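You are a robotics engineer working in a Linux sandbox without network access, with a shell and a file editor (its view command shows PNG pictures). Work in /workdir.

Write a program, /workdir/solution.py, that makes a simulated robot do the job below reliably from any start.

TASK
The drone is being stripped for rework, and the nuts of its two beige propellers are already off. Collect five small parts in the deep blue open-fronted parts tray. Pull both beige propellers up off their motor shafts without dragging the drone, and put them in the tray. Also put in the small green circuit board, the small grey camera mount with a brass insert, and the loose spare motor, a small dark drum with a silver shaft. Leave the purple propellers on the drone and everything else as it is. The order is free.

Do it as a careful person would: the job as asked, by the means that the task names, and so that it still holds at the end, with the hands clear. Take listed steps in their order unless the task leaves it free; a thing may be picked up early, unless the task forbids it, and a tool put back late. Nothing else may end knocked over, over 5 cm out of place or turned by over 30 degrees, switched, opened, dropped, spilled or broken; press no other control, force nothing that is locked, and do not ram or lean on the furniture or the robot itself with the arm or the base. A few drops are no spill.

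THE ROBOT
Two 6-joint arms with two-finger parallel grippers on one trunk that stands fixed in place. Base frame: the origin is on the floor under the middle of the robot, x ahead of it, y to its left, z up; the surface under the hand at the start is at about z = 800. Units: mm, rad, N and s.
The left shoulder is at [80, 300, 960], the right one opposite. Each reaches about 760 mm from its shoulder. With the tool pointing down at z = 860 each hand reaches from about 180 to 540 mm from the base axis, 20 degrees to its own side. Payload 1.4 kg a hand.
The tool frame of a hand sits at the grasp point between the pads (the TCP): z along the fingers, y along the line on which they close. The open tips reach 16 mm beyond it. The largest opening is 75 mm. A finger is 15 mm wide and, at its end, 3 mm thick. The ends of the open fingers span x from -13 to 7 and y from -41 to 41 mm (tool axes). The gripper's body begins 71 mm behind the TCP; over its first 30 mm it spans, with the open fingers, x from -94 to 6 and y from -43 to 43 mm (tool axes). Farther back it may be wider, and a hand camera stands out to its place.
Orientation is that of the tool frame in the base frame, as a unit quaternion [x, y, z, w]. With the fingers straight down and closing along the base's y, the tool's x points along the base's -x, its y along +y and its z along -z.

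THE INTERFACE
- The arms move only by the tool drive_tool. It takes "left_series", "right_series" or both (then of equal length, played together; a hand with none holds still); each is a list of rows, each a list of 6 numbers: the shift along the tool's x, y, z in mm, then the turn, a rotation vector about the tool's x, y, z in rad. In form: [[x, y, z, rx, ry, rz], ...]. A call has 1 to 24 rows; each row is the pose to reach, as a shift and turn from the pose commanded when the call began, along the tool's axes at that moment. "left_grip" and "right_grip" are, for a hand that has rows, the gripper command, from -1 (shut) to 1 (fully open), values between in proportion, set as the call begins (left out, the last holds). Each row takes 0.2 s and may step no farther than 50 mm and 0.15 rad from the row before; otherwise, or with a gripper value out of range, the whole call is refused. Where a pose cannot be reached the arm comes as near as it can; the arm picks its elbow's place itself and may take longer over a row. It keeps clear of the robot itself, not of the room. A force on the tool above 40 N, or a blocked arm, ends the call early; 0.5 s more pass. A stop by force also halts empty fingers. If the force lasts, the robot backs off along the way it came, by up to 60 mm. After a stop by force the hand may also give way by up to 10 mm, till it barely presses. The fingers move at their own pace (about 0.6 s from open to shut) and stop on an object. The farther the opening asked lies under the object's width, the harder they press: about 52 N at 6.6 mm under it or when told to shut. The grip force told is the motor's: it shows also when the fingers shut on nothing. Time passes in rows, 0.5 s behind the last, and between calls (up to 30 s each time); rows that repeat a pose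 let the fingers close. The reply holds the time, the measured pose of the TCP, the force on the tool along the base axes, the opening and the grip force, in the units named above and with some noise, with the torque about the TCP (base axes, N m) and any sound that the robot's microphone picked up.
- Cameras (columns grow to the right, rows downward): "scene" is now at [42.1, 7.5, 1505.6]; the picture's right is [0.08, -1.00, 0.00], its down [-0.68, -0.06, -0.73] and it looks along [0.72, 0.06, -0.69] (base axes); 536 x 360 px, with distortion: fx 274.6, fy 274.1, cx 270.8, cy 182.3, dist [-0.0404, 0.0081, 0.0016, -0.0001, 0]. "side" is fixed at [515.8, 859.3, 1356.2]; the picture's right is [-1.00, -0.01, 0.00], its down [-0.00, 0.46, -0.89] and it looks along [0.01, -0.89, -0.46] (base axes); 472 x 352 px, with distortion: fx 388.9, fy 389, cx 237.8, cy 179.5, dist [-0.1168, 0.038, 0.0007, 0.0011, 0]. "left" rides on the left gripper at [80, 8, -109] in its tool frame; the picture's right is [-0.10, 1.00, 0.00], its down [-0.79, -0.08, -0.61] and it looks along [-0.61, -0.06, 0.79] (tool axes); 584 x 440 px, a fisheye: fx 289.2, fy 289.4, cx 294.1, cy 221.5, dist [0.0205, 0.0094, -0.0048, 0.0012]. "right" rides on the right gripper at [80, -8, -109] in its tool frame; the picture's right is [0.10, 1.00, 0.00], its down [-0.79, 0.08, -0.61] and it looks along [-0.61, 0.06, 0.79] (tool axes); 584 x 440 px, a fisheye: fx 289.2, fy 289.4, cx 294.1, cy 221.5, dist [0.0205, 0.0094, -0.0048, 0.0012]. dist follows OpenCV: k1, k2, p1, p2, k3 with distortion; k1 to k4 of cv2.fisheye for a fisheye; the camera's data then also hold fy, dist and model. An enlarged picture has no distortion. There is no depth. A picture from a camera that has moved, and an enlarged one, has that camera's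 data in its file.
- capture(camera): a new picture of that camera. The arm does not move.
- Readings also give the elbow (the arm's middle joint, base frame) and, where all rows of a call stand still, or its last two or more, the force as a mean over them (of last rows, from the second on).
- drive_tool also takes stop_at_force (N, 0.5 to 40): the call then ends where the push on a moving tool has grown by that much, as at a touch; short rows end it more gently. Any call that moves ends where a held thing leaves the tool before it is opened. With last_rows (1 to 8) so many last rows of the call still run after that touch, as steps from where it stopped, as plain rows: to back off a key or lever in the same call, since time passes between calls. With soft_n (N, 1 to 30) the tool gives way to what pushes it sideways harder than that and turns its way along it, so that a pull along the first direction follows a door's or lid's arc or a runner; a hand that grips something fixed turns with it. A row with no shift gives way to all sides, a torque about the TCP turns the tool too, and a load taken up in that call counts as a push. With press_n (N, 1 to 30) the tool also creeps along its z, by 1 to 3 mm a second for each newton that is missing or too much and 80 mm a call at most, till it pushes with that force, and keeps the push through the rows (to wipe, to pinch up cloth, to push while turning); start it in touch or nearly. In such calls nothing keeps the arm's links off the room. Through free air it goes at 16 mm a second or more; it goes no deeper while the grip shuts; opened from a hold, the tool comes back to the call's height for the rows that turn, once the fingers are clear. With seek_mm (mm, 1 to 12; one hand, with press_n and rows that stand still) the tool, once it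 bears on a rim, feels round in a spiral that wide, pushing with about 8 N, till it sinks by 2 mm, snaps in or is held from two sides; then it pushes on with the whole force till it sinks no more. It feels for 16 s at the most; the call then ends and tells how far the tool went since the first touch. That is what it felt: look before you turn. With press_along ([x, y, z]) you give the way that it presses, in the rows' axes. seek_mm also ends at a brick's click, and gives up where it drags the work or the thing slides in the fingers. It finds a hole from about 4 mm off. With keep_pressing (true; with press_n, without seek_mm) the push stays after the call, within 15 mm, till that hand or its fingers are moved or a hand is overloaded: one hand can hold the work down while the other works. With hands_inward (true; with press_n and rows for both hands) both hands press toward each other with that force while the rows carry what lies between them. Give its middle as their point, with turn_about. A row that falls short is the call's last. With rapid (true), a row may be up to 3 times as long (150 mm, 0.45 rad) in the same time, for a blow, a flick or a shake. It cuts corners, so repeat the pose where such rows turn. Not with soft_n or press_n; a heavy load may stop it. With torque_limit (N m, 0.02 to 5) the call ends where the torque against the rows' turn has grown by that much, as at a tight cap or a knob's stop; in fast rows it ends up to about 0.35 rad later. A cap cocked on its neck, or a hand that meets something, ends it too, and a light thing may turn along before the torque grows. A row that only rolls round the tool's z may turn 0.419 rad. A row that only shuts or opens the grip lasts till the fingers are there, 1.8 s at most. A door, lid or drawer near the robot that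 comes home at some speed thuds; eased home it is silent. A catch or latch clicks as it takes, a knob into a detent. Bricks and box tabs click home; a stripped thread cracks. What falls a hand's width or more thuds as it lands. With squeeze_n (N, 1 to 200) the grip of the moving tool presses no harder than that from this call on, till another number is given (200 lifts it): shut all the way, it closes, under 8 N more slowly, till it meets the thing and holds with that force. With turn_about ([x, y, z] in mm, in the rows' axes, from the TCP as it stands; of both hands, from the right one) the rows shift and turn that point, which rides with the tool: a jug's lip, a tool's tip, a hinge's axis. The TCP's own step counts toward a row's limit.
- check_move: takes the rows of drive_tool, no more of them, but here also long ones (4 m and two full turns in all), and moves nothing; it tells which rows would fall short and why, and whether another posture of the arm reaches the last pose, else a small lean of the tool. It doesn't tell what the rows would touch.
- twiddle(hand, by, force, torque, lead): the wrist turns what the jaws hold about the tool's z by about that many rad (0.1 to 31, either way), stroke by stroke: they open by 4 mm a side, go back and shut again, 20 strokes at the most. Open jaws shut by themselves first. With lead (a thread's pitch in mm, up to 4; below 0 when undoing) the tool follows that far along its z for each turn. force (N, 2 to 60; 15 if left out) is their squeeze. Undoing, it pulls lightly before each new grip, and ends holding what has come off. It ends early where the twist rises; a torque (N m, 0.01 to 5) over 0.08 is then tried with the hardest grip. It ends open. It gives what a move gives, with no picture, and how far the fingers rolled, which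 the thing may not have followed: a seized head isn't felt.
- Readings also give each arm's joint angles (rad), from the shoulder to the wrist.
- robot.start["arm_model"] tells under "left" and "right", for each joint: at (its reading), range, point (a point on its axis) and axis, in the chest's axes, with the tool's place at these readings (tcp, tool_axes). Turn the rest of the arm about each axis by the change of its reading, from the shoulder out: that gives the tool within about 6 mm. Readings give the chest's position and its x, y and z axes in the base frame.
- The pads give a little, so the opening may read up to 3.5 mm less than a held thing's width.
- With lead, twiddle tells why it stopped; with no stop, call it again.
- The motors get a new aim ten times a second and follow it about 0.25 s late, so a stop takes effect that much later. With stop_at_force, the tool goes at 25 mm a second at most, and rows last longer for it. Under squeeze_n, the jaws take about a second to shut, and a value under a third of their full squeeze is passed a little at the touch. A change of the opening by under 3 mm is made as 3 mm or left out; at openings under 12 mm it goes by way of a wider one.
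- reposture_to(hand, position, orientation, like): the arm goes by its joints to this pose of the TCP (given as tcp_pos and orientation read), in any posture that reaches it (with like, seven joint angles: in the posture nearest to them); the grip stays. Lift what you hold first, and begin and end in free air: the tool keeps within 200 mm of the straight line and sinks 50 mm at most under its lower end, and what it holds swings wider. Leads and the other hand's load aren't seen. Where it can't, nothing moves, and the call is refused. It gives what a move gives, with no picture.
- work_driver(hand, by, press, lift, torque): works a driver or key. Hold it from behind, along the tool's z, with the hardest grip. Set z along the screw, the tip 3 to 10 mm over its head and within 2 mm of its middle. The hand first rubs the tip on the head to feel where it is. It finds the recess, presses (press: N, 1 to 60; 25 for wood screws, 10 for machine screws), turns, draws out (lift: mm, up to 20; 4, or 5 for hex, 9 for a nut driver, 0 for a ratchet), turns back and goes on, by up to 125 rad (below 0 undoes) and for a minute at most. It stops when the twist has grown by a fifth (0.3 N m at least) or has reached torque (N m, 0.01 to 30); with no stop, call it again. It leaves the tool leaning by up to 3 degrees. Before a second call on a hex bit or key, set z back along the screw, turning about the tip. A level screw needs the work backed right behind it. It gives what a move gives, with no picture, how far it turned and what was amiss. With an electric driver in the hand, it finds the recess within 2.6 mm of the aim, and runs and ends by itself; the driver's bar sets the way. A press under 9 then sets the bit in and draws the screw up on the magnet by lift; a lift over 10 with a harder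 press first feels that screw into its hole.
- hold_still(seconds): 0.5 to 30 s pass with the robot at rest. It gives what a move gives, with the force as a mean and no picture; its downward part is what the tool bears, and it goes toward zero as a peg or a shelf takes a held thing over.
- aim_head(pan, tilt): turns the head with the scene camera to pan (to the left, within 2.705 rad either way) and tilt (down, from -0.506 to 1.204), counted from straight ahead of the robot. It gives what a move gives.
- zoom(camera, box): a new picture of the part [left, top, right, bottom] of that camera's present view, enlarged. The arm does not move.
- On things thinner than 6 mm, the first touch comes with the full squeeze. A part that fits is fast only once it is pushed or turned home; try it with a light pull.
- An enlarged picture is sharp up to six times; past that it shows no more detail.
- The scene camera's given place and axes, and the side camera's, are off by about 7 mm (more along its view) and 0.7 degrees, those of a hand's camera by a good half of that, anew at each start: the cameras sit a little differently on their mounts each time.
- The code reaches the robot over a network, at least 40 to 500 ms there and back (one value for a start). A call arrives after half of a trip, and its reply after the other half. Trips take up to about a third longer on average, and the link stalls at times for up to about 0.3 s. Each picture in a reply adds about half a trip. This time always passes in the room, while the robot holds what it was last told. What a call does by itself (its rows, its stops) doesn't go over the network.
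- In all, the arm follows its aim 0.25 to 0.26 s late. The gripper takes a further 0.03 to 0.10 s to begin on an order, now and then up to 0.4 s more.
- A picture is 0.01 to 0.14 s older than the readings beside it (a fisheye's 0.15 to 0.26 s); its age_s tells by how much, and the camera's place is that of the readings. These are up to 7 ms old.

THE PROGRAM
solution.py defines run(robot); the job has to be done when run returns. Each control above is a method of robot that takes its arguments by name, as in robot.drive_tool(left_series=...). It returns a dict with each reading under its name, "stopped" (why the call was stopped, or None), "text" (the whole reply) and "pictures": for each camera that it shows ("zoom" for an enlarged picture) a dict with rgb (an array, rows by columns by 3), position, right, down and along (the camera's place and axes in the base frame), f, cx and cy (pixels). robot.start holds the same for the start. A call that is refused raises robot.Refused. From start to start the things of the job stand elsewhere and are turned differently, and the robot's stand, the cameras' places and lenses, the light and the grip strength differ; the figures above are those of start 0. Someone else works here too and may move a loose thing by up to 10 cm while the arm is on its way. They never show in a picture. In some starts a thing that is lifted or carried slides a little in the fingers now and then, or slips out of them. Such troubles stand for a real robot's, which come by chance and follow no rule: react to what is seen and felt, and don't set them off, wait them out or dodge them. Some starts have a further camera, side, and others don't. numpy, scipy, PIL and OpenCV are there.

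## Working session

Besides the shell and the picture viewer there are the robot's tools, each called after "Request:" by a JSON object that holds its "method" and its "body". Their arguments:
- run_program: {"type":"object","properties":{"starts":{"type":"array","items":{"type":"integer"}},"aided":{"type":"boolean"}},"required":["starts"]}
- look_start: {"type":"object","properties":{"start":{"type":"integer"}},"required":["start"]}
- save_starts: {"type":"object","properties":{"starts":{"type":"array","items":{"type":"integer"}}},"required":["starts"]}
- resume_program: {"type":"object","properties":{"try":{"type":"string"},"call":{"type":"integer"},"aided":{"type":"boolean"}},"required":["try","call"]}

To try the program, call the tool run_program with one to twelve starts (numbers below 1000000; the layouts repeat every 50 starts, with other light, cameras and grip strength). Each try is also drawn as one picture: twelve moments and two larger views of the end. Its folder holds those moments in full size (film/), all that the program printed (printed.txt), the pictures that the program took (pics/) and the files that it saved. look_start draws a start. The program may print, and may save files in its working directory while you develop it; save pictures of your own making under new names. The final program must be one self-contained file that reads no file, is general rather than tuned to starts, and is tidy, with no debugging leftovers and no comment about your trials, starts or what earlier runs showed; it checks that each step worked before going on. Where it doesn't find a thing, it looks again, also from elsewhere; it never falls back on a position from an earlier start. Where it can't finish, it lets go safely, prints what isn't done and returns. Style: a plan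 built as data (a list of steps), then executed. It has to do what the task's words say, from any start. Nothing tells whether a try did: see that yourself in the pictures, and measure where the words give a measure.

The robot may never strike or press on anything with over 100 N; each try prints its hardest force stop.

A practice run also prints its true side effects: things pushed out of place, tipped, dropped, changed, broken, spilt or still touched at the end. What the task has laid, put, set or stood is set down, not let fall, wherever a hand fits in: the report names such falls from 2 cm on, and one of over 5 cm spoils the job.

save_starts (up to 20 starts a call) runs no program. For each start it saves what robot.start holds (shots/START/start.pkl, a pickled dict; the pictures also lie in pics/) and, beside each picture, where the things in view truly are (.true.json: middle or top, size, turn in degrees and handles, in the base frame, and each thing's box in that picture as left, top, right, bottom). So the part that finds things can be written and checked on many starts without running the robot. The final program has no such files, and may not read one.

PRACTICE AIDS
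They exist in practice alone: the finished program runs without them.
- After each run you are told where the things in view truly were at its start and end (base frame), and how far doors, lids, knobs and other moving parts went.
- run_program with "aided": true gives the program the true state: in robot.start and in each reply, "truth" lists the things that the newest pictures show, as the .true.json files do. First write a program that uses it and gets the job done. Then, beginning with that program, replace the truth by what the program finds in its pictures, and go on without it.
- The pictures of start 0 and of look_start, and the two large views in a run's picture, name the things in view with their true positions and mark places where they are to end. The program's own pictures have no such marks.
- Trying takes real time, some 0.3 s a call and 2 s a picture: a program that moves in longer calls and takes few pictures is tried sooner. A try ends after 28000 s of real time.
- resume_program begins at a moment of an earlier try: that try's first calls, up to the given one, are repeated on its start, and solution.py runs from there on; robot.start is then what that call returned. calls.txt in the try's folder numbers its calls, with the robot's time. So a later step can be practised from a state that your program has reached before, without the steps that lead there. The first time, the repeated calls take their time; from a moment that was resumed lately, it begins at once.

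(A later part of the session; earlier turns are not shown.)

```bash
cd /workdir && cat src/40_room.py src/50_grasp.py
```

```text
# ---------------------------------------------------------------- keeping clear of things

def spaced(low, high, gap=14.0):
    return np.linspace(low, high, int(np.ceil((high - low) / gap)) + 1)


@functools.lru_cache(maxsize=None)
def hand_shape(opening, sign):
    """Balls (x, y, z, radius) in the tool's frame: the fingers' ends, and the rest of the hand."""
    sections = ((16, -5, 2), (8, -13, 3.5), (0, -20, 5), (-12, -31, 7.5),
                (-28, -45, 14), (-42, -62, 20), (-55, -97, 28), (-71, -97, 32))
    fingers = np.array([(x, side * (opening / 2 + out), z, 0.0) for z, back, thick in sections for side in (-1, 1)
                        for x in spaced(back, 7) for out in (0, thick)])
    body = [(x, y, z, 0) for z in (-75, -95) for x in spaced(-97, 7) for y in spaced(-45, 45) if abs(y) == 45 or x in (-97, 7)]
    body += [(-85, y, -102, 12) for y in (-10, 10)] + [(-44, 0, z, 30) for z in (-115, -145)]
    body += [(x, 0.1 * sign * x, -122, 9) for x in range(-6, 80, 12)] + [(85, 8 * sign, -117, 19)]
    ends = fingers[:, 2] > -20
    return fingers[ends], np.vstack([fingers[~ends], body])


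def as_balls(points):
    return np.c_[points, np.zeros(len(points))]


def carried(pose, balls):
    return np.c_[pose.carry(balls[:, :3]), balls[:, 3]]


def arm_shape(arm, read):
    """Balls round the forearm and the wrist, in the base frame."""
    q = arm.joints(read)
    _, points, axes = arm.links(q)
    crook = points[2] + turn(q[0] * UP) @ turn([0, q[1] + q[2], 0]) @ [-60, 0, 0]
    centres = np.vstack([np.linspace(crook, points[3], 8), points[4], points[4] - 60 * axes[4]])
    return np.c_[centres, np.full(len(centres), 37.0)]


def whole_arm(arm):
    hand = np.vstack(hand_shape(round(arm.opening()), arm.sign))
    return np.vstack([carried(arm.pose(), hand), arm_shape(arm, arm.read_pose())])


def box(frame, x_range, y_range, top):
    """An upright box, given along a thing's axes."""
    middle = frame.pose.carry([np.mean(x_range), np.mean(y_range), 0])
    return [middle[0], middle[1], frame.yaw, np.ptp(x_range) / 2, np.ptp(y_range) / 2, top]


def tray_boxes(tray):
    x, y, rim = TRAY_LENGTH / 2, TRAY_WIDTH / 2, BENCH + TRAY_HEIGHT
    sides = [box(tray, along, np.multiply(across, side), rim) for side in (-1, 1)
             for along, across in (((-x, x), (y - 3, y + 2)), ((x - 5, x), (y - 11, y)))]
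    return sides + [box(tray, (-x, 20 - x), (-y, y), rim), box(tray, (x - 10, x), (-y, y), BENCH + TRAY_FRONT + 3)]


def drone_boxes(drone):
    """The drone, its mat and the cluttered back of the bench; the origin is midway between the front motors."""
    motors = [box(drone, (-14, 14), (y - 14, y + 14), BENCH + 54) for y in (-MOTOR_SPACING / 2, MOTOR_SPACING / 2)]
    return motors + [box(drone, x, y, BENCH + top) for x, y, top in (
        ((-90, 400), (-900, 900), 12), ((-28, 200), (-115, 115), 26), ((-15, 200), (-20, 20), 60),
        ((10, 200), (-25, 25), 102), ((70, 210), (-160, 160), 58), ((-10, 400), (240, 900), 85),
        ((-90, 400), (440, 900), 50), ((-90, 400), (-900, -320), 85))]


class Room:
    """Upright boxes, and the balls of the other arm, that an arm keeps clear of."""

    def __init__(self, boxes=(), balls=None):
        self.boxes = np.array([[0, 0, 0, 185, 420, BENCH + 100]] + list(boxes), float)
        self.balls = balls

    def gaps(self, balls):
        x, y, yaw, half_x, half_y, top = self.boxes.T[:, :, None]
        dx, dy = balls[:, 0] - x, balls[:, 1] - y
        out = np.array([abs(dx * np.cos(yaw) + dy * np.sin(yaw)) - half_x,
                        abs(dy * np.cos(yaw) - dx * np.sin(yaw)) - half_y, balls[:, 2] - top])
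        gaps = (np.linalg.norm(np.maximum(out, 0), axis=0) + np.minimum(out.max(0), 0)).min(0)
        if self.balls is not None:
            gaps = np.minimum(gaps, (cdist(balls[:, :3], self.balls[:, :3]) - self.balls[:, 3]).min(1))
        return gaps - balls[:, 3]

    def in_sight(self, eye, points):
        lines = points + (eye - points) * np.linspace(0.1, 1, 50)[:, None, None]
        return self.gaps(as_balls(lines.reshape(-1, 3))).min() > 2

    def clearance(self, arm, read, opening, load=None):
        """Room round the whole arm. Only the fingers' ends and the load may touch the bench."""
        pose = arm.as_true(read)
        ends, rest = hand_shape(round(opening), arm.sign)
        low = carried(pose, ends if load is None else np.vstack([ends, load]))
        high = np.vstack([carried(pose, rest), arm_shape(arm, read)])
        return min(self.gaps(np.vstack([low, high])).min(), (high[:, 2] - high[:, 3]).min() - BENCH)


def reachable(arm, pose, most=rad(30)):
    """The read pose for this pose, leaned outward as little as brings it within reach; or None."""
    axis = np.cross(unit((pose.p - arm.root) * [1, 1, 0]), UP)
    read = arm.as_read(pose)
    for lean in np.arange(0, most + 1e-6, rad(1.5)):
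        leaned = read.nudged(np.r_[0, 0, 0, axis * lean])
        if arm.slack(leaned) > 0:
            return leaned
    return None


def free_way(arm, goal, room, opening, load=None):
    """Read poses from here to the goal, arched over whatever is in the way; or None."""
    start, end = np.clip(arm.joints(arm.commanded), JOINT_LOW, JOINT_HIGH), arm.joints(goal)
    ends = hand_shape(round(opening), arm.sign)[0]
    low = ends if load is None else np.vstack([ends, load])

    def clearance(read):
        return min(room.clearance(arm, read, opening, load), arm.as_true(read).carry(low[:, :3])[:, 2].min() - BENCH)

    t = np.linspace(0, 1, 41)
    wanted = np.minimum(30, np.minimum(clearance(arm.commanded) - 4 + 80 * t, clearance(goal) - 4 + 80 * (1 - t)))
    best, least = None, 15.0
    for arch, wait in itertools.product((0, 0.1, 0.2, 0.32, 0.45, 0.6), (0, 0.2)):
        progress = np.clip((t - wait) / (1 - 2 * wait), 0, 1)
        path = start + (end - start) * progress[:, None]
        path[:, 1] -= arch * np.minimum(1, 5 * np.minimum(t, 1 - t))
        reads = [arm.links(q)[0] for q in path]
        lack = (wanted - list(map(clearance, reads)))[1:].max()
        if lack < least:
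            best, least = reads, lack
        if lack <= 0:
            break
    return best and thinned(arm.commanded, best)


# ---------------------------------------------------------------- choosing grips and places

@dataclass
class Part:
    """A kind of part: its finder and least score, its shape as points, and its grips as (point, heading, width)."""
    find: object
    least: float
    period: float
    shape: np.ndarray
    grips: list
    grip_height: float
    spares: tuple = (30, 18)
    squeeze: float = 30.0
    width_tolerance: float = 7.0
    aim_tolerance: float = 5.0


def slab(length, width, low, high):
    return np.array([(x, y, z) for x in spaced(-length / 2, length / 2, 8) for y in spaced(-width / 2, width / 2, 8)
                     for z in (low, high)])


def drum(radius, low, high):
    return np.vstack([r * RING[::3] + z * UP for r in (radius / 2, radius) for z in (low, high)])


QUARTERS, CENTRE = np.arange(4) * np.pi / 2, np.zeros(3)
BLADES = np.vstack([(slab(56, 12, 1.5, 5.5) + [37, 0, 0]) @ turn(a * UP).T for a in THIRDS])
PARTS = {
    "board": Part(find_boards, 0.0, np.pi / 2, slab(36, 36, 0, 3), [(CENTRE, a, 36.0) for a in QUARTERS], 3.0),
    "mount": Part(find_mounts, 0.7, np.pi, np.vstack([slab(44, 32, 0, 4), drum(6, 4, 20)]),
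                  [(CENTRE, a, width) for a, width in zip(QUARTERS, (32.0, 44.0) * 2)], 4.0),
    "motor": Part(find_motors, 0.9, 1e-9, np.vstack([drum(DRUM_RADIUS, 0, DRUM_HEIGHT), drum(2.5, DRUM_HEIGHT, 33)]),
                  [(CENTRE, a, 28.0) for a in rad(np.arange(0, 360, 15))], DRUM_HEIGHT),
    "propeller": Part(find_propellers, 0.0, 2 * np.pi / 3, np.vstack([drum(6.5, 0, HUB_HEIGHT), BLADES]),
                      [(6 * heading(a), a, 13.0) for a in THIRDS], 5.0,
                      spares=(40, 32), squeeze=20.0, width_tolerance=2.6, aim_tolerance=2.5),
}
PAD = np.array([(x, 0.0, z) for z in np.arange(16.0, -8, -1) for x in np.arange(z - 21, 7.1)])
HOVER, BLADE_OPENING, BLADE_APPROACH = 90.0, 20.0, 23.0


@dataclass
class Grip:
    """The hand's pose on a thing, the thing's width there, and the opening to come and go with."""
    pose: Pose
    width: float
    opening: float
    score: float


def load_of(thing, pose):
    """A thing's shape in the frame of a hand that takes it at this pose."""
    return as_balls(pose.local(thing.pose.carry(PARTS[thing.kind].shape)))


def outline_box(thing):
    shape = PARTS[thing.kind].shape
    low, high = shape.min(0), shape.max(0)
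    return box(thing, (low[0], high[0]), (low[1], high[1]), thing.p[2] + high[2])


def column(arm, pose, heights):
    """Read poses straight above a pose, leaned where the reach asks for it; or None."""
    reads = [reachable(arm, pose.shifted(UP * height)) for height in heights]
    return None if any(read is None for read in reads) else reads


def top_grip(arm, thing, room):
    """The best grip from above with the fingertips on the bench; or None."""
    part, best = PARTS[thing.kind], None
    for (point, angle, width), lean in itertools.product(part.grips, rad(np.arange(-14, 43, 7))):
        R = tool_axes(thing.yaw + angle, lean)
        pad = PAD @ R.T
        tip = pad[:, 2].min()
        middle = pad[pad[:, 2] < tip + part.grip_height].mean(0)
        pose = Pose(thing.pose.carry(point) - [middle[0], middle[1], tip], R)
        slack = arm.slack(arm.as_read(pose))
        reads = column(arm, pose, (0, 30, 60, HOVER)) if slack > 0.1 else None
        if not reads:
            continue
        seen = room.in_sight((arm.as_true(reads[-1]) @ arm.camera).p, thing.p + 20 * RING[::6])
        for spare in part.spares:
            gap = min(room.clearance(arm, read, width + spare) for read in reads)
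            score = min(gap, 16) + spare / 6 - 20 * abs(lean) + 20 * min(slack, 0.4) - width / 6 + 8 * seen
            if gap > 3 and (best is None or score > best.score):
                best = Grip(pose, width, width + spare, score)
    return best


def blade_grip(arm, propeller, room, drone):
    """The hand's pose to take a mounted propeller by the two faces of a blade, from its high edge; or None.

    Where room is short, the fingers may lie a little askew of the blade.
    """
    def cost(radius, askew, steeper, sweep):
        return 0.4 * (42 - radius) + 25 * abs(askew) + 40 * abs(steeper) + 6 * abs(sweep)

    best, best_score = None, -np.inf
    options = itertools.product((42, 35), rad([0, -10 * arm.sign]), rad([0, -6, 6]), rad(np.arange(-37.5, 46, 7.5)))
    for radius, askew, steeper, sweep in sorted(options, key=lambda option: cost(*option)):
        if best_score > 20 - cost(radius, askew, steeper, sweep):
            break
        for angle, flip in itertools.product(propeller.yaw + THIRDS, (1, -1)):
            blade, pitch = heading(angle + askew), BLADE_PITCH + steeper
            chord = -heading(angle + askew + arm.sign * np.pi / 2) * np.cos(pitch) - UP * np.sin(pitch)
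            y, z = flip * np.cross(chord, blade), np.cos(sweep) * chord - np.sin(sweep) * blade
            R = np.array([np.cross(y, z), y, z]).T
            pose = Pose(propeller.p + radius * heading(angle) + UP * (HUB_HEIGHT / 2 + 1.5) - R @ [-1, 0, 5], R)
            if arm.slack(pose) < -0.2:
                continue
            reads = [arm.as_read(pose.shifted(shift)) for shift in (0, -BLADE_APPROACH * z, 30 * UP, 40 * UP - BLADE_APPROACH * z)]
            slack = min(map(arm.slack, reads))
            if slack > 0.02 and min(drone.clearance(arm, read, BLADE_OPENING) for read in reads) > 0:
                gap = min(room.clearance(arm, read, BLADE_OPENING) for read in reads)
                score = min(gap, 16) + 20 * min(slack, 0.2) - cost(radius, askew, steeper, sweep)
                if gap > -8 and score > best_score:
                    best, best_score = pose, score
    return best


class Heap:
    """The heights of what lies in the tray, over the tray's own x and y."""

    CELL = 2.0

    def __init__(self):
        self.heights = np.full((161, 161), TRAY_FLOOR, np.float32)

    def _cells(self, points):
        cells = np.clip(np.round(points[..., :2] / self.CELL).astype(int) + 80, 0, 160)
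        return cells[..., 0], cells[..., 1]

    def under(self, points):
        return self.heights[self._cells(points)]

    def add(self, points):
        tops = np.zeros_like(self.heights)
        np.maximum.at(tops, self._cells(points), points[:, 2])
        self.heights = np.maximum(self.heights, cv2.dilate(tops, disc(3)))


def tray_place(arm, load, level, opening, tray, heap, room, outward):
    """Where in the tray to let a load go, as the hand's pose in the tray's frame; or None.

    level is the load's own up in the hand's frame; outward rates places away from the tray's front half.
    """
    spots = level_grid((-96, 97), (-48, 49), 0, 8.0).reshape(-1, 1, 3)
    walls = Room(tray_boxes(Thing("tray", UP * BENCH)))
    walls.boxes = walls.boxes[1:]
    ends, rest = hand_shape(round(opening), arm.sign)
    balls, options = np.vstack([load, ends, rest]), []
    for half, yaw, lean, side in itertools.product((0, np.pi), rad([-14, 0, 14]), rad([-24, -12, 0, 12, 24]), rad([-14, 0, 14])):
        R = tool_axes(half + yaw, lean, side)
        points = balls[:, :3] @ R.T + spots
        low = points[:, :len(load) + len(ends)]
        lift = (heap.under(low) - low[..., 2]).max(1)
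        points[..., 2] += lift[:, None]
        fall = points[:, :len(load), 2].mean(1) - TRAY_FLOOR - np.mean((load[:, :3] @ level) - (load[:, :3] @ level).min())
        flat = np.c_[points.reshape(-1, 3) + UP * BENCH, np.tile(balls[:, 3], len(spots))]
        gap = walls.gaps(flat).reshape(len(spots), -1).min(1)
        middle = points[:, :len(load)].mean(1)
        score = np.minimum(gap, 13) - 0.35 * fall - 4 * abs(side) - 25 * (1 - (R @ level)[2]) + outward(middle)
        options += [(score[i], gap[i], Pose(spots[i, 0] + UP * lift[i], R)) for i in np.flatnonzero(gap > 6)]
    for _, gap, place in sorted(options, key=lambda option: -option[0]):
        pose = tray.pose @ place
        reads = column(arm, pose, np.arange(0, TRAY_HEIGHT + 30, 12)) if arm.slack(arm.as_read(pose)) > 0.05 else None
        if reads and all(room.clearance(arm, read, opening, load) > min(gap, 13) - 3 for read in reads):
            return place
    return None


def press_pose(arm, seat, room):
    """Shut fingertips on a bare motor's top, just before its shaft, coming as steeply as the reach allows; or None."""
    toward = np.arctan2(*(seat - arm.root)[1::-1])
    for pitch, roll in itertools.product(rad(np.arange(45, 19, -5)), (np.pi / 2, -np.pi / 2)):
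        R = tool_axes(toward, np.pi / 2 - pitch) @ turn(roll * UP)
        pose = Pose(seat - 8 * heading(toward) + 1.5 * UP - R @ [1, 0, 16], R)
        reads = [arm.as_read(pose.shifted(UP * height)) for height in (-15, 30)]
        if min(map(arm.slack, reads)) > 0.03 and room.clearance(arm, reads[1], 0) > 8:
            return pose
    return None


def bench_place(arm, held, spots, room):
    """The hand's pose to set a load down on one of the spots, the best first, about as level as it was; or None."""
    middle, ends = held.load[:, :3].mean(0), hand_shape(round(held.width), arm.sign)[0]
    level = Rotation.align_vectors([UP], [held.level])[0].as_matrix()
    steeper = np.cross(level[:, 2], -UP)
    steeper = steeper / max(np.linalg.norm(steeper), 0.1)
    for spot in spots:
        best = None
        for yaw, tilt in itertools.product(rad(np.arange(0, 360, 15)), rad([0, 8, 13, 18])):
            R = turn(yaw * UP) @ turn(steeper * tilt) @ level
            lowest = (np.vstack([held.load, ends])[:, :3] @ R[2]).min()
            pose = Pose(np.r_[(spot - R @ middle)[:2], BENCH - lowest], R)
            reads = [arm.as_read(pose.shifted(shift)) for shift in (0, 60 * UP, -30 * R[:, 2])]
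            slack = min(map(arm.slack, reads))
            if slack > 0.05:
                gap = min(room.clearance(arm, read, held.width + 14, held.load) for read in reads)
                score = min(gap, 16) - 30 * tilt + 10 * min(slack, 0.4)
                if gap > 9 and (best is None or score > best[0]):
                    best = score, pose
        if best:
            return best[1]
    return None
```

```bash
cd /workdir && cat src/60_job.py
```

```text
# ---------------------------------------------------------------- what is known, and getting about

PARKED = {"left": [0.7, -0.4, 1.55, 0.5, 0.5, 0.0], "right": [0.0, -0.4, 1.55, 0.5, -0.25, 0.0]}
HEAD_AIMS = ((0.12, 0.95), (0.0, 0.88), (0.25, 1.0))
WANTED = {"motor": 1, "mount": 1, "board": 1, "propeller": 2}
EMPTY = 0.2


@dataclass
class Held:
    """A thing in a hand: its shape and its own up in the hand's frame, and its width between the fingers."""
    kind: str
    load: np.ndarray
    level: np.ndarray
    width: float
    by_blade: bool = False


class Job:
    def __init__(self, robot):
        self.robot = robot
        self.left, self.right = self.arms = Arm(robot, "left"), Arm(robot, "right")
        self.left.partner, self.right.partner = self.right, self.left
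        self.first_views = [arm.own_view(robot.start["pictures"][arm.side]) for arm in self.arms]
        self.head = self.map = self.tray = self.drone = self.blue = None
        self.mappings, self.tray_doubts = 0, 0
        self.mounted, self.loosened, self.resisted = {}, set(), set()
        self.loose, self.held, self.slipped = [], {}, {}
        self.heap, self.stowed = Heap(), collections.Counter()

    def room(self, arm, without=None, drone=True):
        boxes = [outline_box(thing) for thing in self.loose + list(self.mounted.values()) if thing is not without]
        boxes += (tray_boxes(self.tray) if self.tray else []) + (drone_boxes(self.drone) if self.drone and drone else [])
        return Room(boxes, whole_arm(arm.partner)[::2] + [0, 0, 0, 8])

    def seat(self, side):
        """Where the propeller on that side rests on its motor."""
        return self.drone.pose.carry([0, getattr(self, side).sign * MOTOR_SPACING / 2, 0])

    def in_tray(self, point, margin=0.0):
        return (abs(self.tray.pose.local(point)[:2]) < np.array([TRAY_LENGTH, TRAY_WIDTH]) / 2 + margin).all()

    def check_held(self, arm):
        held = self.held.get(arm.side)
        if held and arm.opening() < EMPTY:
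            del self.held[arm.side]
            self.slipped[held.kind] = arm.pose().p
            raise Trouble(f"the {held.kind} slipped from the fingers")

    # -- moving

    def travel(self, arm, goal, opening=None):
        """Through free air to a read pose, ending at rest."""
        held = self.held.get(arm.side)
        way = goal and free_way(arm, goal, self.room(arm), max(arm.opening(), opening or 0), held and held.load)
        if not way:
            raise Trouble(f"no free way for the {arm.side} arm")
        arm.drive(way + way[-1:] * 2, opening)
        self.check_held(arm)

    def rise(self, arm):
        """Straight up, to above the tray's rim."""
        pose = arm.pose()
        heights = np.arange(15, BENCH + TRAY_HEIGHT + 70 - pose.p[2], 15)
        reads = [read for read in (reachable(arm, pose.shifted(UP * height), rad(45)) for height in heights) if read]
        if reads:
            arm.drive(thinned(arm.commanded, reads))

    def park(self, arm):
        goal = arm.links(PARKED[arm.side])[0]
        if np.linalg.norm(arm.commanded.p - goal.p) > 15:
            self.travel(arm, goal)

    # -- looking

    def look(self, arm):
        """A hand camera's picture, which also tells where the hand truly is."""
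        held = self.held.get(arm.side)
        view = arm.look(held and held.load)
        fix = self.map.locate(view, 28 if arm.located else 45)
        if fix:
            p0 = arm.pose()  # dev
            arm.correct(fix)
            dbg("fix", arm.side, p0.twist_to(arm.pose()) * [1, 1, 1, 57, 57, 57], len(fix.rays))  # dev
        else:  # dev
            dbg("nofix", arm.side)  # dev
        return view.placed(arm.pose() @ arm.camera)

    def parts_in(self, view, area, kind):
        """Parts of a kind that lie on the bench before the drone."""
        part = PARTS[kind]
        return [thing for thing in part.find(view, area)
                if thing.score > part.least and not self.in_tray(thing.p) and self.drone.pose.local(thing.p)[0] < -40]

    def look_for(self, arm, thing):
        """The thing as a hand's camera sees it now; or None."""
        found = self.parts_in(self.look(arm), around(thing.p, 160), thing.kind)
        seen = min(found, key=lambda t: np.linalg.norm(t.p - thing.p), default=None)
        dbg("seen", thing.kind, seen and (seen.p - thing.p, round(np.degrees(wrap(seen.yaw - thing.yaw, PARTS[thing.kind].period))), round(float(seen.score), 2)))  # dev
        return seen and replace(seen, yaw=thing.yaw + wrap(seen.yaw - thing.yaw, PARTS[thing.kind].period))

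    def survey(self):
        """With both arms out of the way, find the tray, the drone's propellers and the loose parts."""
        for arm in self.arms:
            self.park(arm)
        self.take_stock(self.head.survey())

    def take_stock(self, view):
        tray = find_tray(view)
        if not tray:
            raise Trouble("the tray is not to be seen")
        self.tray, self.blue = tray, cv2.dilate(tray_colour(self.head.wide.rgb), disc(3)) > 0
        if self.loosened:
            self.mounted = {side: thing for side in ("left", "right")
                            for thing in find_propellers(view, around(self.seat(side), 70), MOUNTED_LEVEL)
                            if np.linalg.norm(thing.p - self.seat(side)) < 14}
        else:
            self.mounted = dict(zip(("left", "right"), front_propellers(view)))
            self.drone = drone_at(self.mounted["left"].p, self.mounted["right"].p)
        self.loose = [thing for kind in WANTED for thing in self.parts_in(view, WORK_AREA, kind)]
        outside = collections.Counter(thing.kind for thing in self.loose + list(self.mounted.values()))
        self.stowed &= collections.Counter(WANTED) - outside
        dbg("survey", self.tray.p, np.degrees(self.tray.yaw).round(), round(self.tray.score, 2), *[(t.kind, t.p, round(np.degrees(t.yaw)), round(float(t.score), 2)) for t in self.loose + list(self.mounted.values())])  # dev

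    def tray_moved(self):
        """Whether the head camera sees the tray's blue beside where the last survey had it."""
        view = self.head.capture()
        near = cv2.dilate(tray_outline(view, self.tray), disc(30)) > 0
        beside = (tray_colour(view.rgb) > 0) & near & ~self.blue
        dbg("blue beside", cv2.morphologyEx(beside.astype(np.uint8), cv2.MORPH_OPEN, disc(1)).sum())  # dev
        return cv2.morphologyEx(beside.astype(np.uint8), cv2.MORPH_OPEN, disc(1)).sum() > 70


def front_propellers(view):
    """The left and the right one of two beige propellers that stand a motor spacing apart."""
    found = find_propellers(view, ((480, 880), (-420, 320)), MOUNTED_LEVEL)
    pairs = [(a, b) for a, b in itertools.permutations(found, 2) if abs(a.p[1] - b.p[1] - MOTOR_SPACING) < 20
             and abs(np.linalg.norm(a.p - b.p) - MOTOR_SPACING) < 14]
    if not pairs:
        raise Trouble("the drone's beige propellers are not to be seen")
    return min(pairs, key=lambda pair: pair[0].p[0] + pair[1].p[0])


def drone_at(left, right):
    x, y, _ = left - right
    return Thing("drone", (left + right) / 2, np.arctan2(y, x) - np.pi / 2)


def get_bearings(job):
    """Raise the arms, seat the cameras, map the bench and find the things."""
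    for arm in job.arms:
        job.rise(arm)
        job.park(arm)
        ok = arm.calibrate_camera(arm.look())
        dbg("camera", ok, arm.camera.p)  # dev
    job.head = Head(job.robot, *HEAD_AIMS[job.mappings % len(HEAD_AIMS)])
    job.mappings += 1
    view = job.head.survey()
    rough = BenchMap(view)
    fixes = [fix for fix in (rough.locate(first, 40) for first in job.first_views) if fix]
    hubs = np.array([propeller.p + UP * HUB_HEIGHT / 2 for propeller in front_propellers(view)])
    job.head.mend(true_seat(view.pose, fixes, hubs, MOTOR_SPACING))
    view = view.placed(view.pose.nudged(job.head.twist))
    dbg("seat", len(fixes), job.head.twist * [1, 1, 1, 57, 57, 57])  # dev
    job.take_stock(view)
    job.map = BenchMap(view)


def recover(job):
    """Get both hands clear, keeping what they hold, and take a fresh look."""
    for arm in job.arms:
        with contextlib.suppress(Trouble):
            job.check_held(arm)
        job.rise(arm)
    if job.map:
        job.survey()


def search(job, kind):
    """Look along the bench with the hands' cameras, which see behind what hides a part from the head."""
    for y in (150, 330, 510, -50, -250):
        arm = job.left if y > 0 else job.right
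        job.park(arm.partner)
        spot = np.array([job.drone.p[0] - 280, y, BENCH + TRAY_HEIGHT + 50])
        with contextlib.suppress(Trouble):
            job.travel(arm, reachable(arm, Pose(spot, tool_axes(np.arctan2(*(spot - arm.root)[1::-1])))), FULL_OPENING)
            found = job.parts_in(job.look(arm), around(spot + [80, 0, 0], 240), kind)
            if found:
                job.loose += found
                return
```

```bash
cd /workdir && cat src/70_skills.py src/80_plan.py; cat dev/log.py dev/build.sh dev/show.sh dev/lib.py dev/edit.py
```

```text
# ---------------------------------------------------------------- handling parts

def stays(thing, seen):
    """Take in a new sighting; tells whether it is close to the one before."""
    if seen is None:
        return True
    close = np.linalg.norm(seen.p - thing.p) < 10 and abs(seen.yaw - thing.yaw) < rad(10)
    thing.p, thing.yaw = seen.p, seen.yaw
    return close


def approach(job, arm, thing):
    """Bring the open hand close over a loose thing, following it if it is moved; gives the grip."""
    for _ in range(4):
        grip = top_grip(arm, thing, job.room(arm, thing))
        if not grip:
            raise Trouble(f"the {arm.side} hand has no way to the {thing.kind}")
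        hold = thing.pose.inverse() @ grip.pose
        dbg("grip", thing.kind, arm.side, "lean", round(np.degrees(np.arccos(-grip.pose.R[2, 2]))), grip.width, grip.opening, round(grip.score))  # dev
        job.travel(arm, reachable(arm, grip.pose.shifted(HOVER * UP)), grip.opening)
        seen = job.look_for(arm, thing)
        if not seen and job.room(arm, thing).in_sight((arm.pose() @ arm.camera).p, thing.p + 20 * RING[::6]):
            raise Trouble(f"the {thing.kind} is not where it was")
        if stays(thing, seen):
            pose = thing.pose @ hold
            arm.glide(column(arm, pose, [65, 42]))
            if stays(thing, job.look_for(arm, thing)):
                return replace(grip, pose=thing.pose @ hold)
            arm.glide(column(arm, pose, [HOVER]))
    raise Trouble(f"the {thing.kind} does not stay put")


def pick(job, arm, thing):
    """Take a loose thing off the bench from above."""
    part, grip = PARTS[thing.kind], approach(job, arm, thing)
    pose = aim = grip.pose
    arm.glide(column(arm, pose, [26]))
    for _ in range(3):
        arm.settle(aim.shifted(12 * UP), 0.7 * part.aim_tolerance, 4)
        arm.push_by(-20 * UP)
        miss = pose.local(arm.pose().p)
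        dbg("down", miss, T(arm, thing.kind))  # dev
        if np.hypot(miss[0], miss[1] / 2) < part.aim_tolerance:
            break
        arm.push_by(28 * UP, 7.0)
    else:
        raise Trouble(f"the fingers do not come down round the {thing.kind}")
    width = arm.grip(0, part.squeeze, 8)
    dbg("shut", width, pose.local(arm.pose().p), T(arm, thing.kind))  # dev
    if abs(width - grip.width) > part.width_tolerance:
        arm.grip(grip.opening)
        raise Trouble(f"the fingers missed the {thing.kind}")
    job.loose = [other for other in job.loose if other is not thing]
    job.held[arm.side] = Held(thing.kind, load_of(thing, pose), pose.R.T @ UP, width)
    job.slipped.pop(thing.kind, None)
    arm.glide(column(arm, pose, [25, 55, HOVER]))
    dbg("up", arm.opening(), T(arm, thing.kind))  # dev
    job.check_held(arm)


def put_in_tray(job, arm):
    held = job.held[arm.side]
    opening, heights = held.width + 14, np.array([TRAY_HEIGHT + 30, 120, 85, 50, 25, 10])
    tall = held.kind in ("motor", "mount")
    place = tray_place(arm, held.load, held.level, opening, job.tray, job.heap, job.room(arm),
                       lambda middle: tall * 0.06 * np.hypot(middle[:, 0] - 40, 1.5 * middle[:, 1]))
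    if not place:
        raise Trouble("no room for the hand in the tray")
    job.travel(arm, reachable(arm, (job.tray.pose @ place).shifted(heights[0] * UP)))
    tray = follow_tray(job.look(arm), job.tray)
    dbg("tray", tray and (tray.p - job.tray.p, np.degrees(tray.yaw - job.tray.yaw).round(1), round(tray.score, 3)), place.p)  # dev
    if (job.tray_moved() or not tray) and job.tray_doubts < 2:
        job.tray_doubts += 1
        raise Trouble("the tray does not seem to be where it was")
    job.tray_doubts = 0
    pose = (tray or job.tray).pose @ place
    arm.glide(column(arm, pose, [heights[0], *heights]))
    arm.glide(column(arm, pose, [-3]), 4.0)
    dbg("placed", pose.twist_to(arm.pose()) * [1, 1, 1, 57, 57, 57], arm.opening(), T(arm, held.kind))  # dev
    job.check_held(arm)
    arm.grip(opening)
    del job.held[arm.side]
    job.heap.add(place.carry(held.load[:, :3]))
    job.stowed[held.kind] += 1
    arm.glide(column(arm, pose, heights[-2::-1]))
    dbg("out", T(arm, held.kind))  # dev


def clear_spots(job, arm):
    """Bare places on the bench where the left hand can take a part from above, the best first."""
    spots = level_grid(*WORK_AREA, BENCH, 20.0).reshape(-1, 3)
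    reach = np.linalg.norm((spots - job.left.root)[:, :2], axis=1)
    ahead = job.drone.pose.local(spots)[:, 0]
    fit = (ahead > -300) & (ahead < -165) & (reach > 280) & (reach < 600) & (np.linalg.norm((spots - arm.root)[:, :2], axis=1) < 680)
    spots, reach = spots[fit], reach[fit]
    things = Room([outline_box(thing) for thing in job.loose] + [box(job.tray, (-118, 118), (-75, 75), BENCH + TRAY_HEIGHT)])
    gaps = things.gaps(as_balls(spots))
    score = np.minimum(gaps, 140) - np.maximum(reach - 480, 0) - 0.2 * abs(ahead[fit] + 230)
    return [spots[i] for i in np.argsort(-score) if gaps[i] > 80][:40]


def set_down(job, arm):
    """Lay what a hand holds on a clear part of the bench."""
    held = job.held[arm.side]
    job.park(arm.partner)
    pose = bench_place(arm, held, clear_spots(job, arm), job.room(arm))
    if not pose:
        raise Trouble(f"no room on the bench for the {held.kind}")
    dbg("set down at", pose.p, "pitch", np.degrees(np.arcsin(-pose.R[2, 2])).round(), "tilt", np.degrees(np.arccos(min(1, (pose.R @ held.level)[2]))).round())  # dev
    job.travel(arm, arm.as_read(pose.shifted(60 * UP)))
    job.look(arm)
    arm.glide(column(arm, pose, [35, 18, 8]))
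    arm.glide(column(arm, pose, [0]), 4.0)
    dbg("laid", pose.twist_to(arm.pose()) * [1, 1, 1, 57, 57, 57], arm.opening(), T(arm, held.kind))  # dev
    arm.grip(held.width + 12)
    del job.held[arm.side]
    back = pose.shifted(-32 * pose.R[:, 2])
    arm.glide([arm.as_read(back)], 6.0)
    dbg("back", T(arm, held.kind))  # dev
    arm.glide(column(arm, back, [50]))


def on_bench(job, kind):
    return max((thing for thing in job.loose if thing.kind == kind), key=lambda thing: thing.score, default=None)


def collect(job, kind):
    """Get one more part of this kind into the tray, which only the left hand reaches."""
    left = job.left
    for side, held in list(job.held.items()):
        if side == "right" or held.by_blade or held.kind != kind:
            set_down(job, getattr(job, side))
            job.survey()
    if "left" not in job.held:
        if kind == "propeller" and job.stowed[kind] + len(job.mounted) >= WANTED[kind]:
            raise Trouble("no propeller is off the drone")
        if not on_bench(job, kind):
            search(job, kind)
        thing = on_bench(job, kind)
        if not thing and kind in job.slipped and job.in_tray(job.slipped.pop(kind), 40):
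            job.stowed[kind] += 1
            return
        if not thing:
            raise Trouble(f"the {kind} is not to be seen")
        arm = left if top_grip(left, thing, job.room(left, thing)) else job.right
        job.park(arm.partner)
        pick(job, arm, thing)
    if "left" in job.held:
        put_in_tray(job, left)


# ---------------------------------------------------------------- pulling a propeller

@contextlib.contextmanager
def blade_taken(job, arm):
    """Grip the mounted propeller on this arm's side by a blade; afterwards let go, unless it has come off."""
    propeller = job.mounted[arm.side]
    pose = blade_grip(arm, propeller, job.room(arm, propeller, drone=False), Room(drone_boxes(job.drone)))
    if not pose:
        raise Trouble(f"the {arm.side} hand has no way to its propeller")
    dbg("blade", arm.side, pose.p - propeller.p, "pitch", np.degrees(np.arcsin(-pose.R[2, 2])).round(), "x", pose.R[:, 0], "gap", round(job.room(arm, propeller, False).clearance(arm, arm.as_read(pose), 20)))  # dev
    back = pose.shifted(-BLADE_APPROACH * pose.R[:, 2])
    job.travel(arm, reachable(arm, back.shifted(80 * UP)), BLADE_OPENING)
    job.look(arm)
    arm.glide(column(arm, back, [45, 20]))
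    job.look(arm)
    arm.settle(back)
    easy, pops = None, arm.pops
    try:
        arm.glide([arm.as_read(step) for step in back.line_to(pose, 13, 1)], 5.0)
        dbg("at", pose.twist_to(arm.pose()) * [1, 1, 1, 57, 57, 57], T(arm, "propeller"), T(arm, "drone"))  # dev
        width, easy = arm.grip(0, 60, 7), arm.commanded
        dbg("shut", width, pose.twist_to(arm.pose()) * [1, 1, 1, 57, 57, 57], T(arm, "propeller"), T(arm, "drone"))  # dev
        if not EMPTY < width < 5:
            raise Trouble(f"the {arm.side} fingers missed the blade")
        yield pose, lambda: arm.pops > pops or arm.side in job.loosened
    finally:
        if arm.pops > pops:
            job.loosened.add(arm.side)
        if arm.side not in job.held:
            arm.drive(arm.commanded.line_to(easy or arm.commanded, 4.0))
            arm.grip(BLADE_OPENING)
            arm.glide([arm.as_read(back)], 6.0)
            arm.glide(column(arm, back, [35, 80]))
            dbg("released", T(arm, "propeller"), T(arm, "drone"))  # dev


@contextlib.contextmanager
def motor_pressed(job, arm):
    """Press shut fingertips on the bare motor on this arm's side; afterwards lift them off."""
    pose = press_pose(arm, np.r_[job.seat(arm.side)[:2], BELL_LEVEL], job.room(arm))
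    if not pose:
        raise Trouble(f"the {arm.side} hand cannot reach the drone")
    job.travel(arm, reachable(arm, pose.shifted(80 * UP)), 0)
    job.look(arm)
    arm.glide(column(arm, pose, [55, 35]))
    job.look(arm)
    arm.glide(column(arm, pose, [20]))
    arm.settle(pose.shifted(8 * UP))
    easy = arm.commanded
    try:
        arm.push_by(-12 * UP)
        yield
    finally:
        arm.drive(arm.commanded.line_to(easy, 4.0))
        arm.glide(column(arm, pose, [35, 80]))
        dbg("released", T(arm, "drone"))  # dev


def work_off(job, arm, is_loose):
    """Lift the gripped propeller clear of its shaft, rocking it while it is tight."""
    start = arm.pose()
    rock = rad(1.0) * unit(np.cross(start.R[:, 2], -UP))
    for count in range(24):
        rise = arm.pose().p[2] - start.p[2]
        if arm.opening() < EMPTY:
            raise Trouble("the blade slipped from the fingers")
        if rise > 28:
            return
        if not is_loose() and (count > 14 or rise > 12 and arm.side not in job.resisted):
            break
        step = 0.3 * arm.pose().twist_to(start)
        step[2] = 4.0
        if not is_loose():
            step[3:] = rock * (count < 10)
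        arm.drive(arm.commanded.line_to(reachable(arm, arm.as_true(arm.commanded.nudged(step))) or arm.commanded, 2.5))
        dbg("lift", start.twist_to(arm.pose()) * [1, 1, 1, 57, 57, 57], arm.opening(), T(arm, "propeller"), T(arm, "drone"))  # dev
    job.resisted.add(arm.side)
    raise Trouble(f"the {arm.side} propeller does not come off")


def pull(job, side):
    """Pull a propeller up off its shaft while the other hand holds the drone down."""
    arm, other = getattr(job, side), getattr(job, side).partner
    for busy in list(job.held):
        set_down(job, getattr(job, busy))
    job.survey()
    if side not in job.mounted:
        raise Trouble(f"the {side} propeller is not to be seen")
    with (blade_taken if other.side in job.mounted else motor_pressed)(job, other):
        other.push_by(-16 * UP)
        dbg("holding", other.reply[other.side + "_force"], T(other, "drone"))  # dev
        with blade_taken(job, arm) as (pose, is_loose):
            work_off(job, arm, is_loose)
            job.loosened.add(side)
            job.held[side] = Held("propeller", load_of(job.mounted.pop(side), pose), pose.R.T @ UP, arm.opening(), True)
            arm.glide(column(arm, pose, [60]))
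    job.check_held(arm)


# ---------------------------------------------------------------- the plan

@dataclass
class Step:
    name: str
    act: object
    done: object
    vital: bool = False


def make_plan(job):
    def stow(name, kind, count=1):
        return Step(f"put {name} in the tray", lambda: collect(job, kind), lambda: job.stowed[kind] >= count)

    def take_off(side):
        return Step(f"pull the {side} beige propeller off", lambda: pull(job, side),
                    lambda: side in job.loosened and side not in job.mounted)

    return [
        Step("find the tray and the drone", lambda: get_bearings(job), lambda: job.map is not None, vital=True),
        stow("the spare motor", "motor"),
        stow("the camera mount", "mount"),
        stow("the circuit board", "board"),
        take_off("right"),
        stow("the first propeller", "propeller", 1),
        take_off("left"),
        stow("the second propeller", "propeller", 2),
    ]


def carry_out(job, step, tries=5):
    """Act till the step is done; after any trouble get clear and look again."""
    for _ in range(tries):
        if step.done():
            break
        dbg("STEP", step.name, job.left.reply["clock"])  # dev
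        checkpoint(job)  # dev
        try:
            step.act()
        except Trouble as trouble:
            print(f"{step.name}: {trouble}")
            dbg("TROUBLE", trouble)  # dev
            with contextlib.suppress(Trouble):
                recover(job)
    return step.done()


def finish(job):
    """Lay down whatever is still held, and get both hands clear."""
    for arm in job.arms:
        with contextlib.suppress(Trouble):
            if arm.side in job.held:
                set_down(job, arm)
        with contextlib.suppress(Trouble):
            job.rise(arm)
            job.park(arm)


def run(robot):
    job = Job(robot)
    job = resumed(job)  # dev
    plan = make_plan(job)
    for _ in range(3):
        for step in plan:
            if not carry_out(job, step) and step.vital:
                break
        with contextlib.suppress(Trouble):
            recover(job)
        if all(step.done() for step in plan):
            break
    finish(job)
    undone = [step.name for step in plan if not step.done()]
    print("Not done: " + "; ".join(undone) if undone else "All five parts are in the tray.")


# ---- development only
import pickle,time,traceback
np.set_printoptions(precision=1,suppress=True,linewidth=190)
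_f=open("out.txt","w")
def dbg(*a): print('[%d]'%(len(_LOG)+_BASE[0]),*a,file=_f,flush=True)
_LOG=[]
class Logged:
    def __init__(s,r): s._r=r;s.start=r.start;s.Refused=r.Refused
    def __getattr__(s,name):
        def f(**kw):
            o=getattr(s._r,name)(**kw);_LOG.append((name,kw,o))
            if o.get('stopped'): dbg('STOPPED',o['stopped'])
            for l in o.get('text','').split('\n'):
                if not any(l.startswith(x) for x in('clock','left_','right_','chest','head pan','taken','left joints allow','right joints allow')) and 'times; it has' not in l: dbg('TEXT',l)
            return o
        return f
_run=run
def run(robot):
    try: _run(Logged(robot))
    except Exception: dbg(traceback.format_exc());raise
    finally: pickle.dump((robot.start,_LOG),open('log.pkl','wb'))
_N={'board':'circuit board','mount':'printed camera mount','motor':'spare motor','propeller':'propeller','drone':'racing drone'}
def T(arm,kind):
    ts=[t for t in arm.reply.get('truth',[]) if t['name']==_N[kind]]
    if not ts: return ''
    t=min(ts,key=lambda t:np.linalg.norm(np.array(t['centre'])-arm.pose().p))
    return 'T%s'%str([*map(int,t['centre']),int(t['yaw']),int(t['tilt'])])
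_OWN={'Job','Arm','Head','BenchMap','View','Pose','Thing','Held','Heap','Grip'}
def checkpoint(job,name=None):
    class P(pickle.Pickler):
        def persistent_id(s,o):
            if o is getattr(job,'first_views',0): return 'None_'
            if o is job.robot: return 'robot'
            if isinstance(o,type) and o.__name__ in _OWN: return o.__name__
    if job.map:
        with open(name or 'ck_%d.pkl'%(len(_LOG)+_BASE[0]),'wb') as f: P(f,2).dump(job)
_BASE=[0]
RESUME=None
def resumed(job): return restore(job.robot,RESUME) if RESUME else job
def restore(robot,path):
    class U(pickle.Unpickler):
        def persistent_load(s,n): return robot if n=='robot' else None if n=='None_' else globals()[n]
    _BASE[0]=int(path[:-4].split('_')[-1])
    return U(open(path,'rb')).load()
#!/bin/bash
# build.sh [checkpoint [extra.py]]
cd /workdir; cat src/[1-8]*.py $2 dev/log.py > solution.py
[ -n "$1" ] && echo "RESUME='/workdir/$1'" >> solution.py
python3 -c "import ast;ast.parse(open('solution.py').read())"
#!/bin/bash
cd /workdir; R=${1:-$(ls -d runs/* | tail -1)}; sed 's/\.0\b//g;s/np.float[0-9]*//g;s/array//g;s/  */ /g;s/\[ /[/g;s/\. / /g;s/\.\]/]/g' $R/out.txt | cut -c1-${W:-190}
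import glob,pickle,sys,json,time
_src=''.join(open(f).read() for f in sorted(glob.glob('/workdir/src/[1-8]*.py')))
exec(compile(_src,'allsrc','exec'))
open('/tmp/allsrc.py','w').write(_src)
np.set_printoptions(precision=1,suppress=True,linewidth=190)
def load(run): return pickle.load(open(run+'/log.pkl','rb'))
def save(name,rgb): cv2.imwrite('/workdir/view/'+name,np.clip(rgb,0,255).astype(np.uint8)[...,::-1])
def truths(i):
    th={}
    for f in glob.glob(f'/workdir/shots/{i}/pics/000_*.true.json'):
        for t in json.load(open(f))['things']: th[(t['name'],tuple(t['centre']))]=t
    return [th[k] for k in sorted(th)]
class FakeRobot:
    def __init__(s,i): s.start=pickle.load(open(f'/workdir/shots/{i}/start.pkl','rb'))
def survey_of(run):
    d=pickle.load(open(run+'/survey.pkl','rb'));v=View.__new__(View);v.__dict__=d;v.pose=Pose(*d['pose']);return v
def montage(ims,cols,name='g.png',scale=1):
    H=max(i.shape[0] for i in ims);W=max(i.shape[1] for i in ims);t=[]
    for i in ims:
        c=np.zeros((H,W,3),np.uint8);c[:i.shape[0],:i.shape[1]]=np.clip(i,0,255) if i.ndim==3 else np.clip(i,0,255)[...,None];t.append(cv2.resize(c,None,fx=scale,fy=scale,interpolation=cv2.INTER_AREA if scale<1 else cv2.INTER_CUBIC))
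    while len(t)%cols:t.append(np.zeros_like(t[0]))
    save(name,np.vstack([np.hstack(t[r:r+cols]) for r in range(0,len(t),cols)]))
def edit(p, pairs):
    p='/workdir/'+p
    s=open(p).read()
    for a,b in pairs:
        if isinstance(a,tuple):
            i=s.index(a[0]);j=s.index(a[1],i) if a[1] else len(s);s=s[:i]+b+s[j:]
        else:
            assert s.count(a)==1,(p,a,s.count(a));s=s.replace(a,b)
    open(p,'w').write(s)
```

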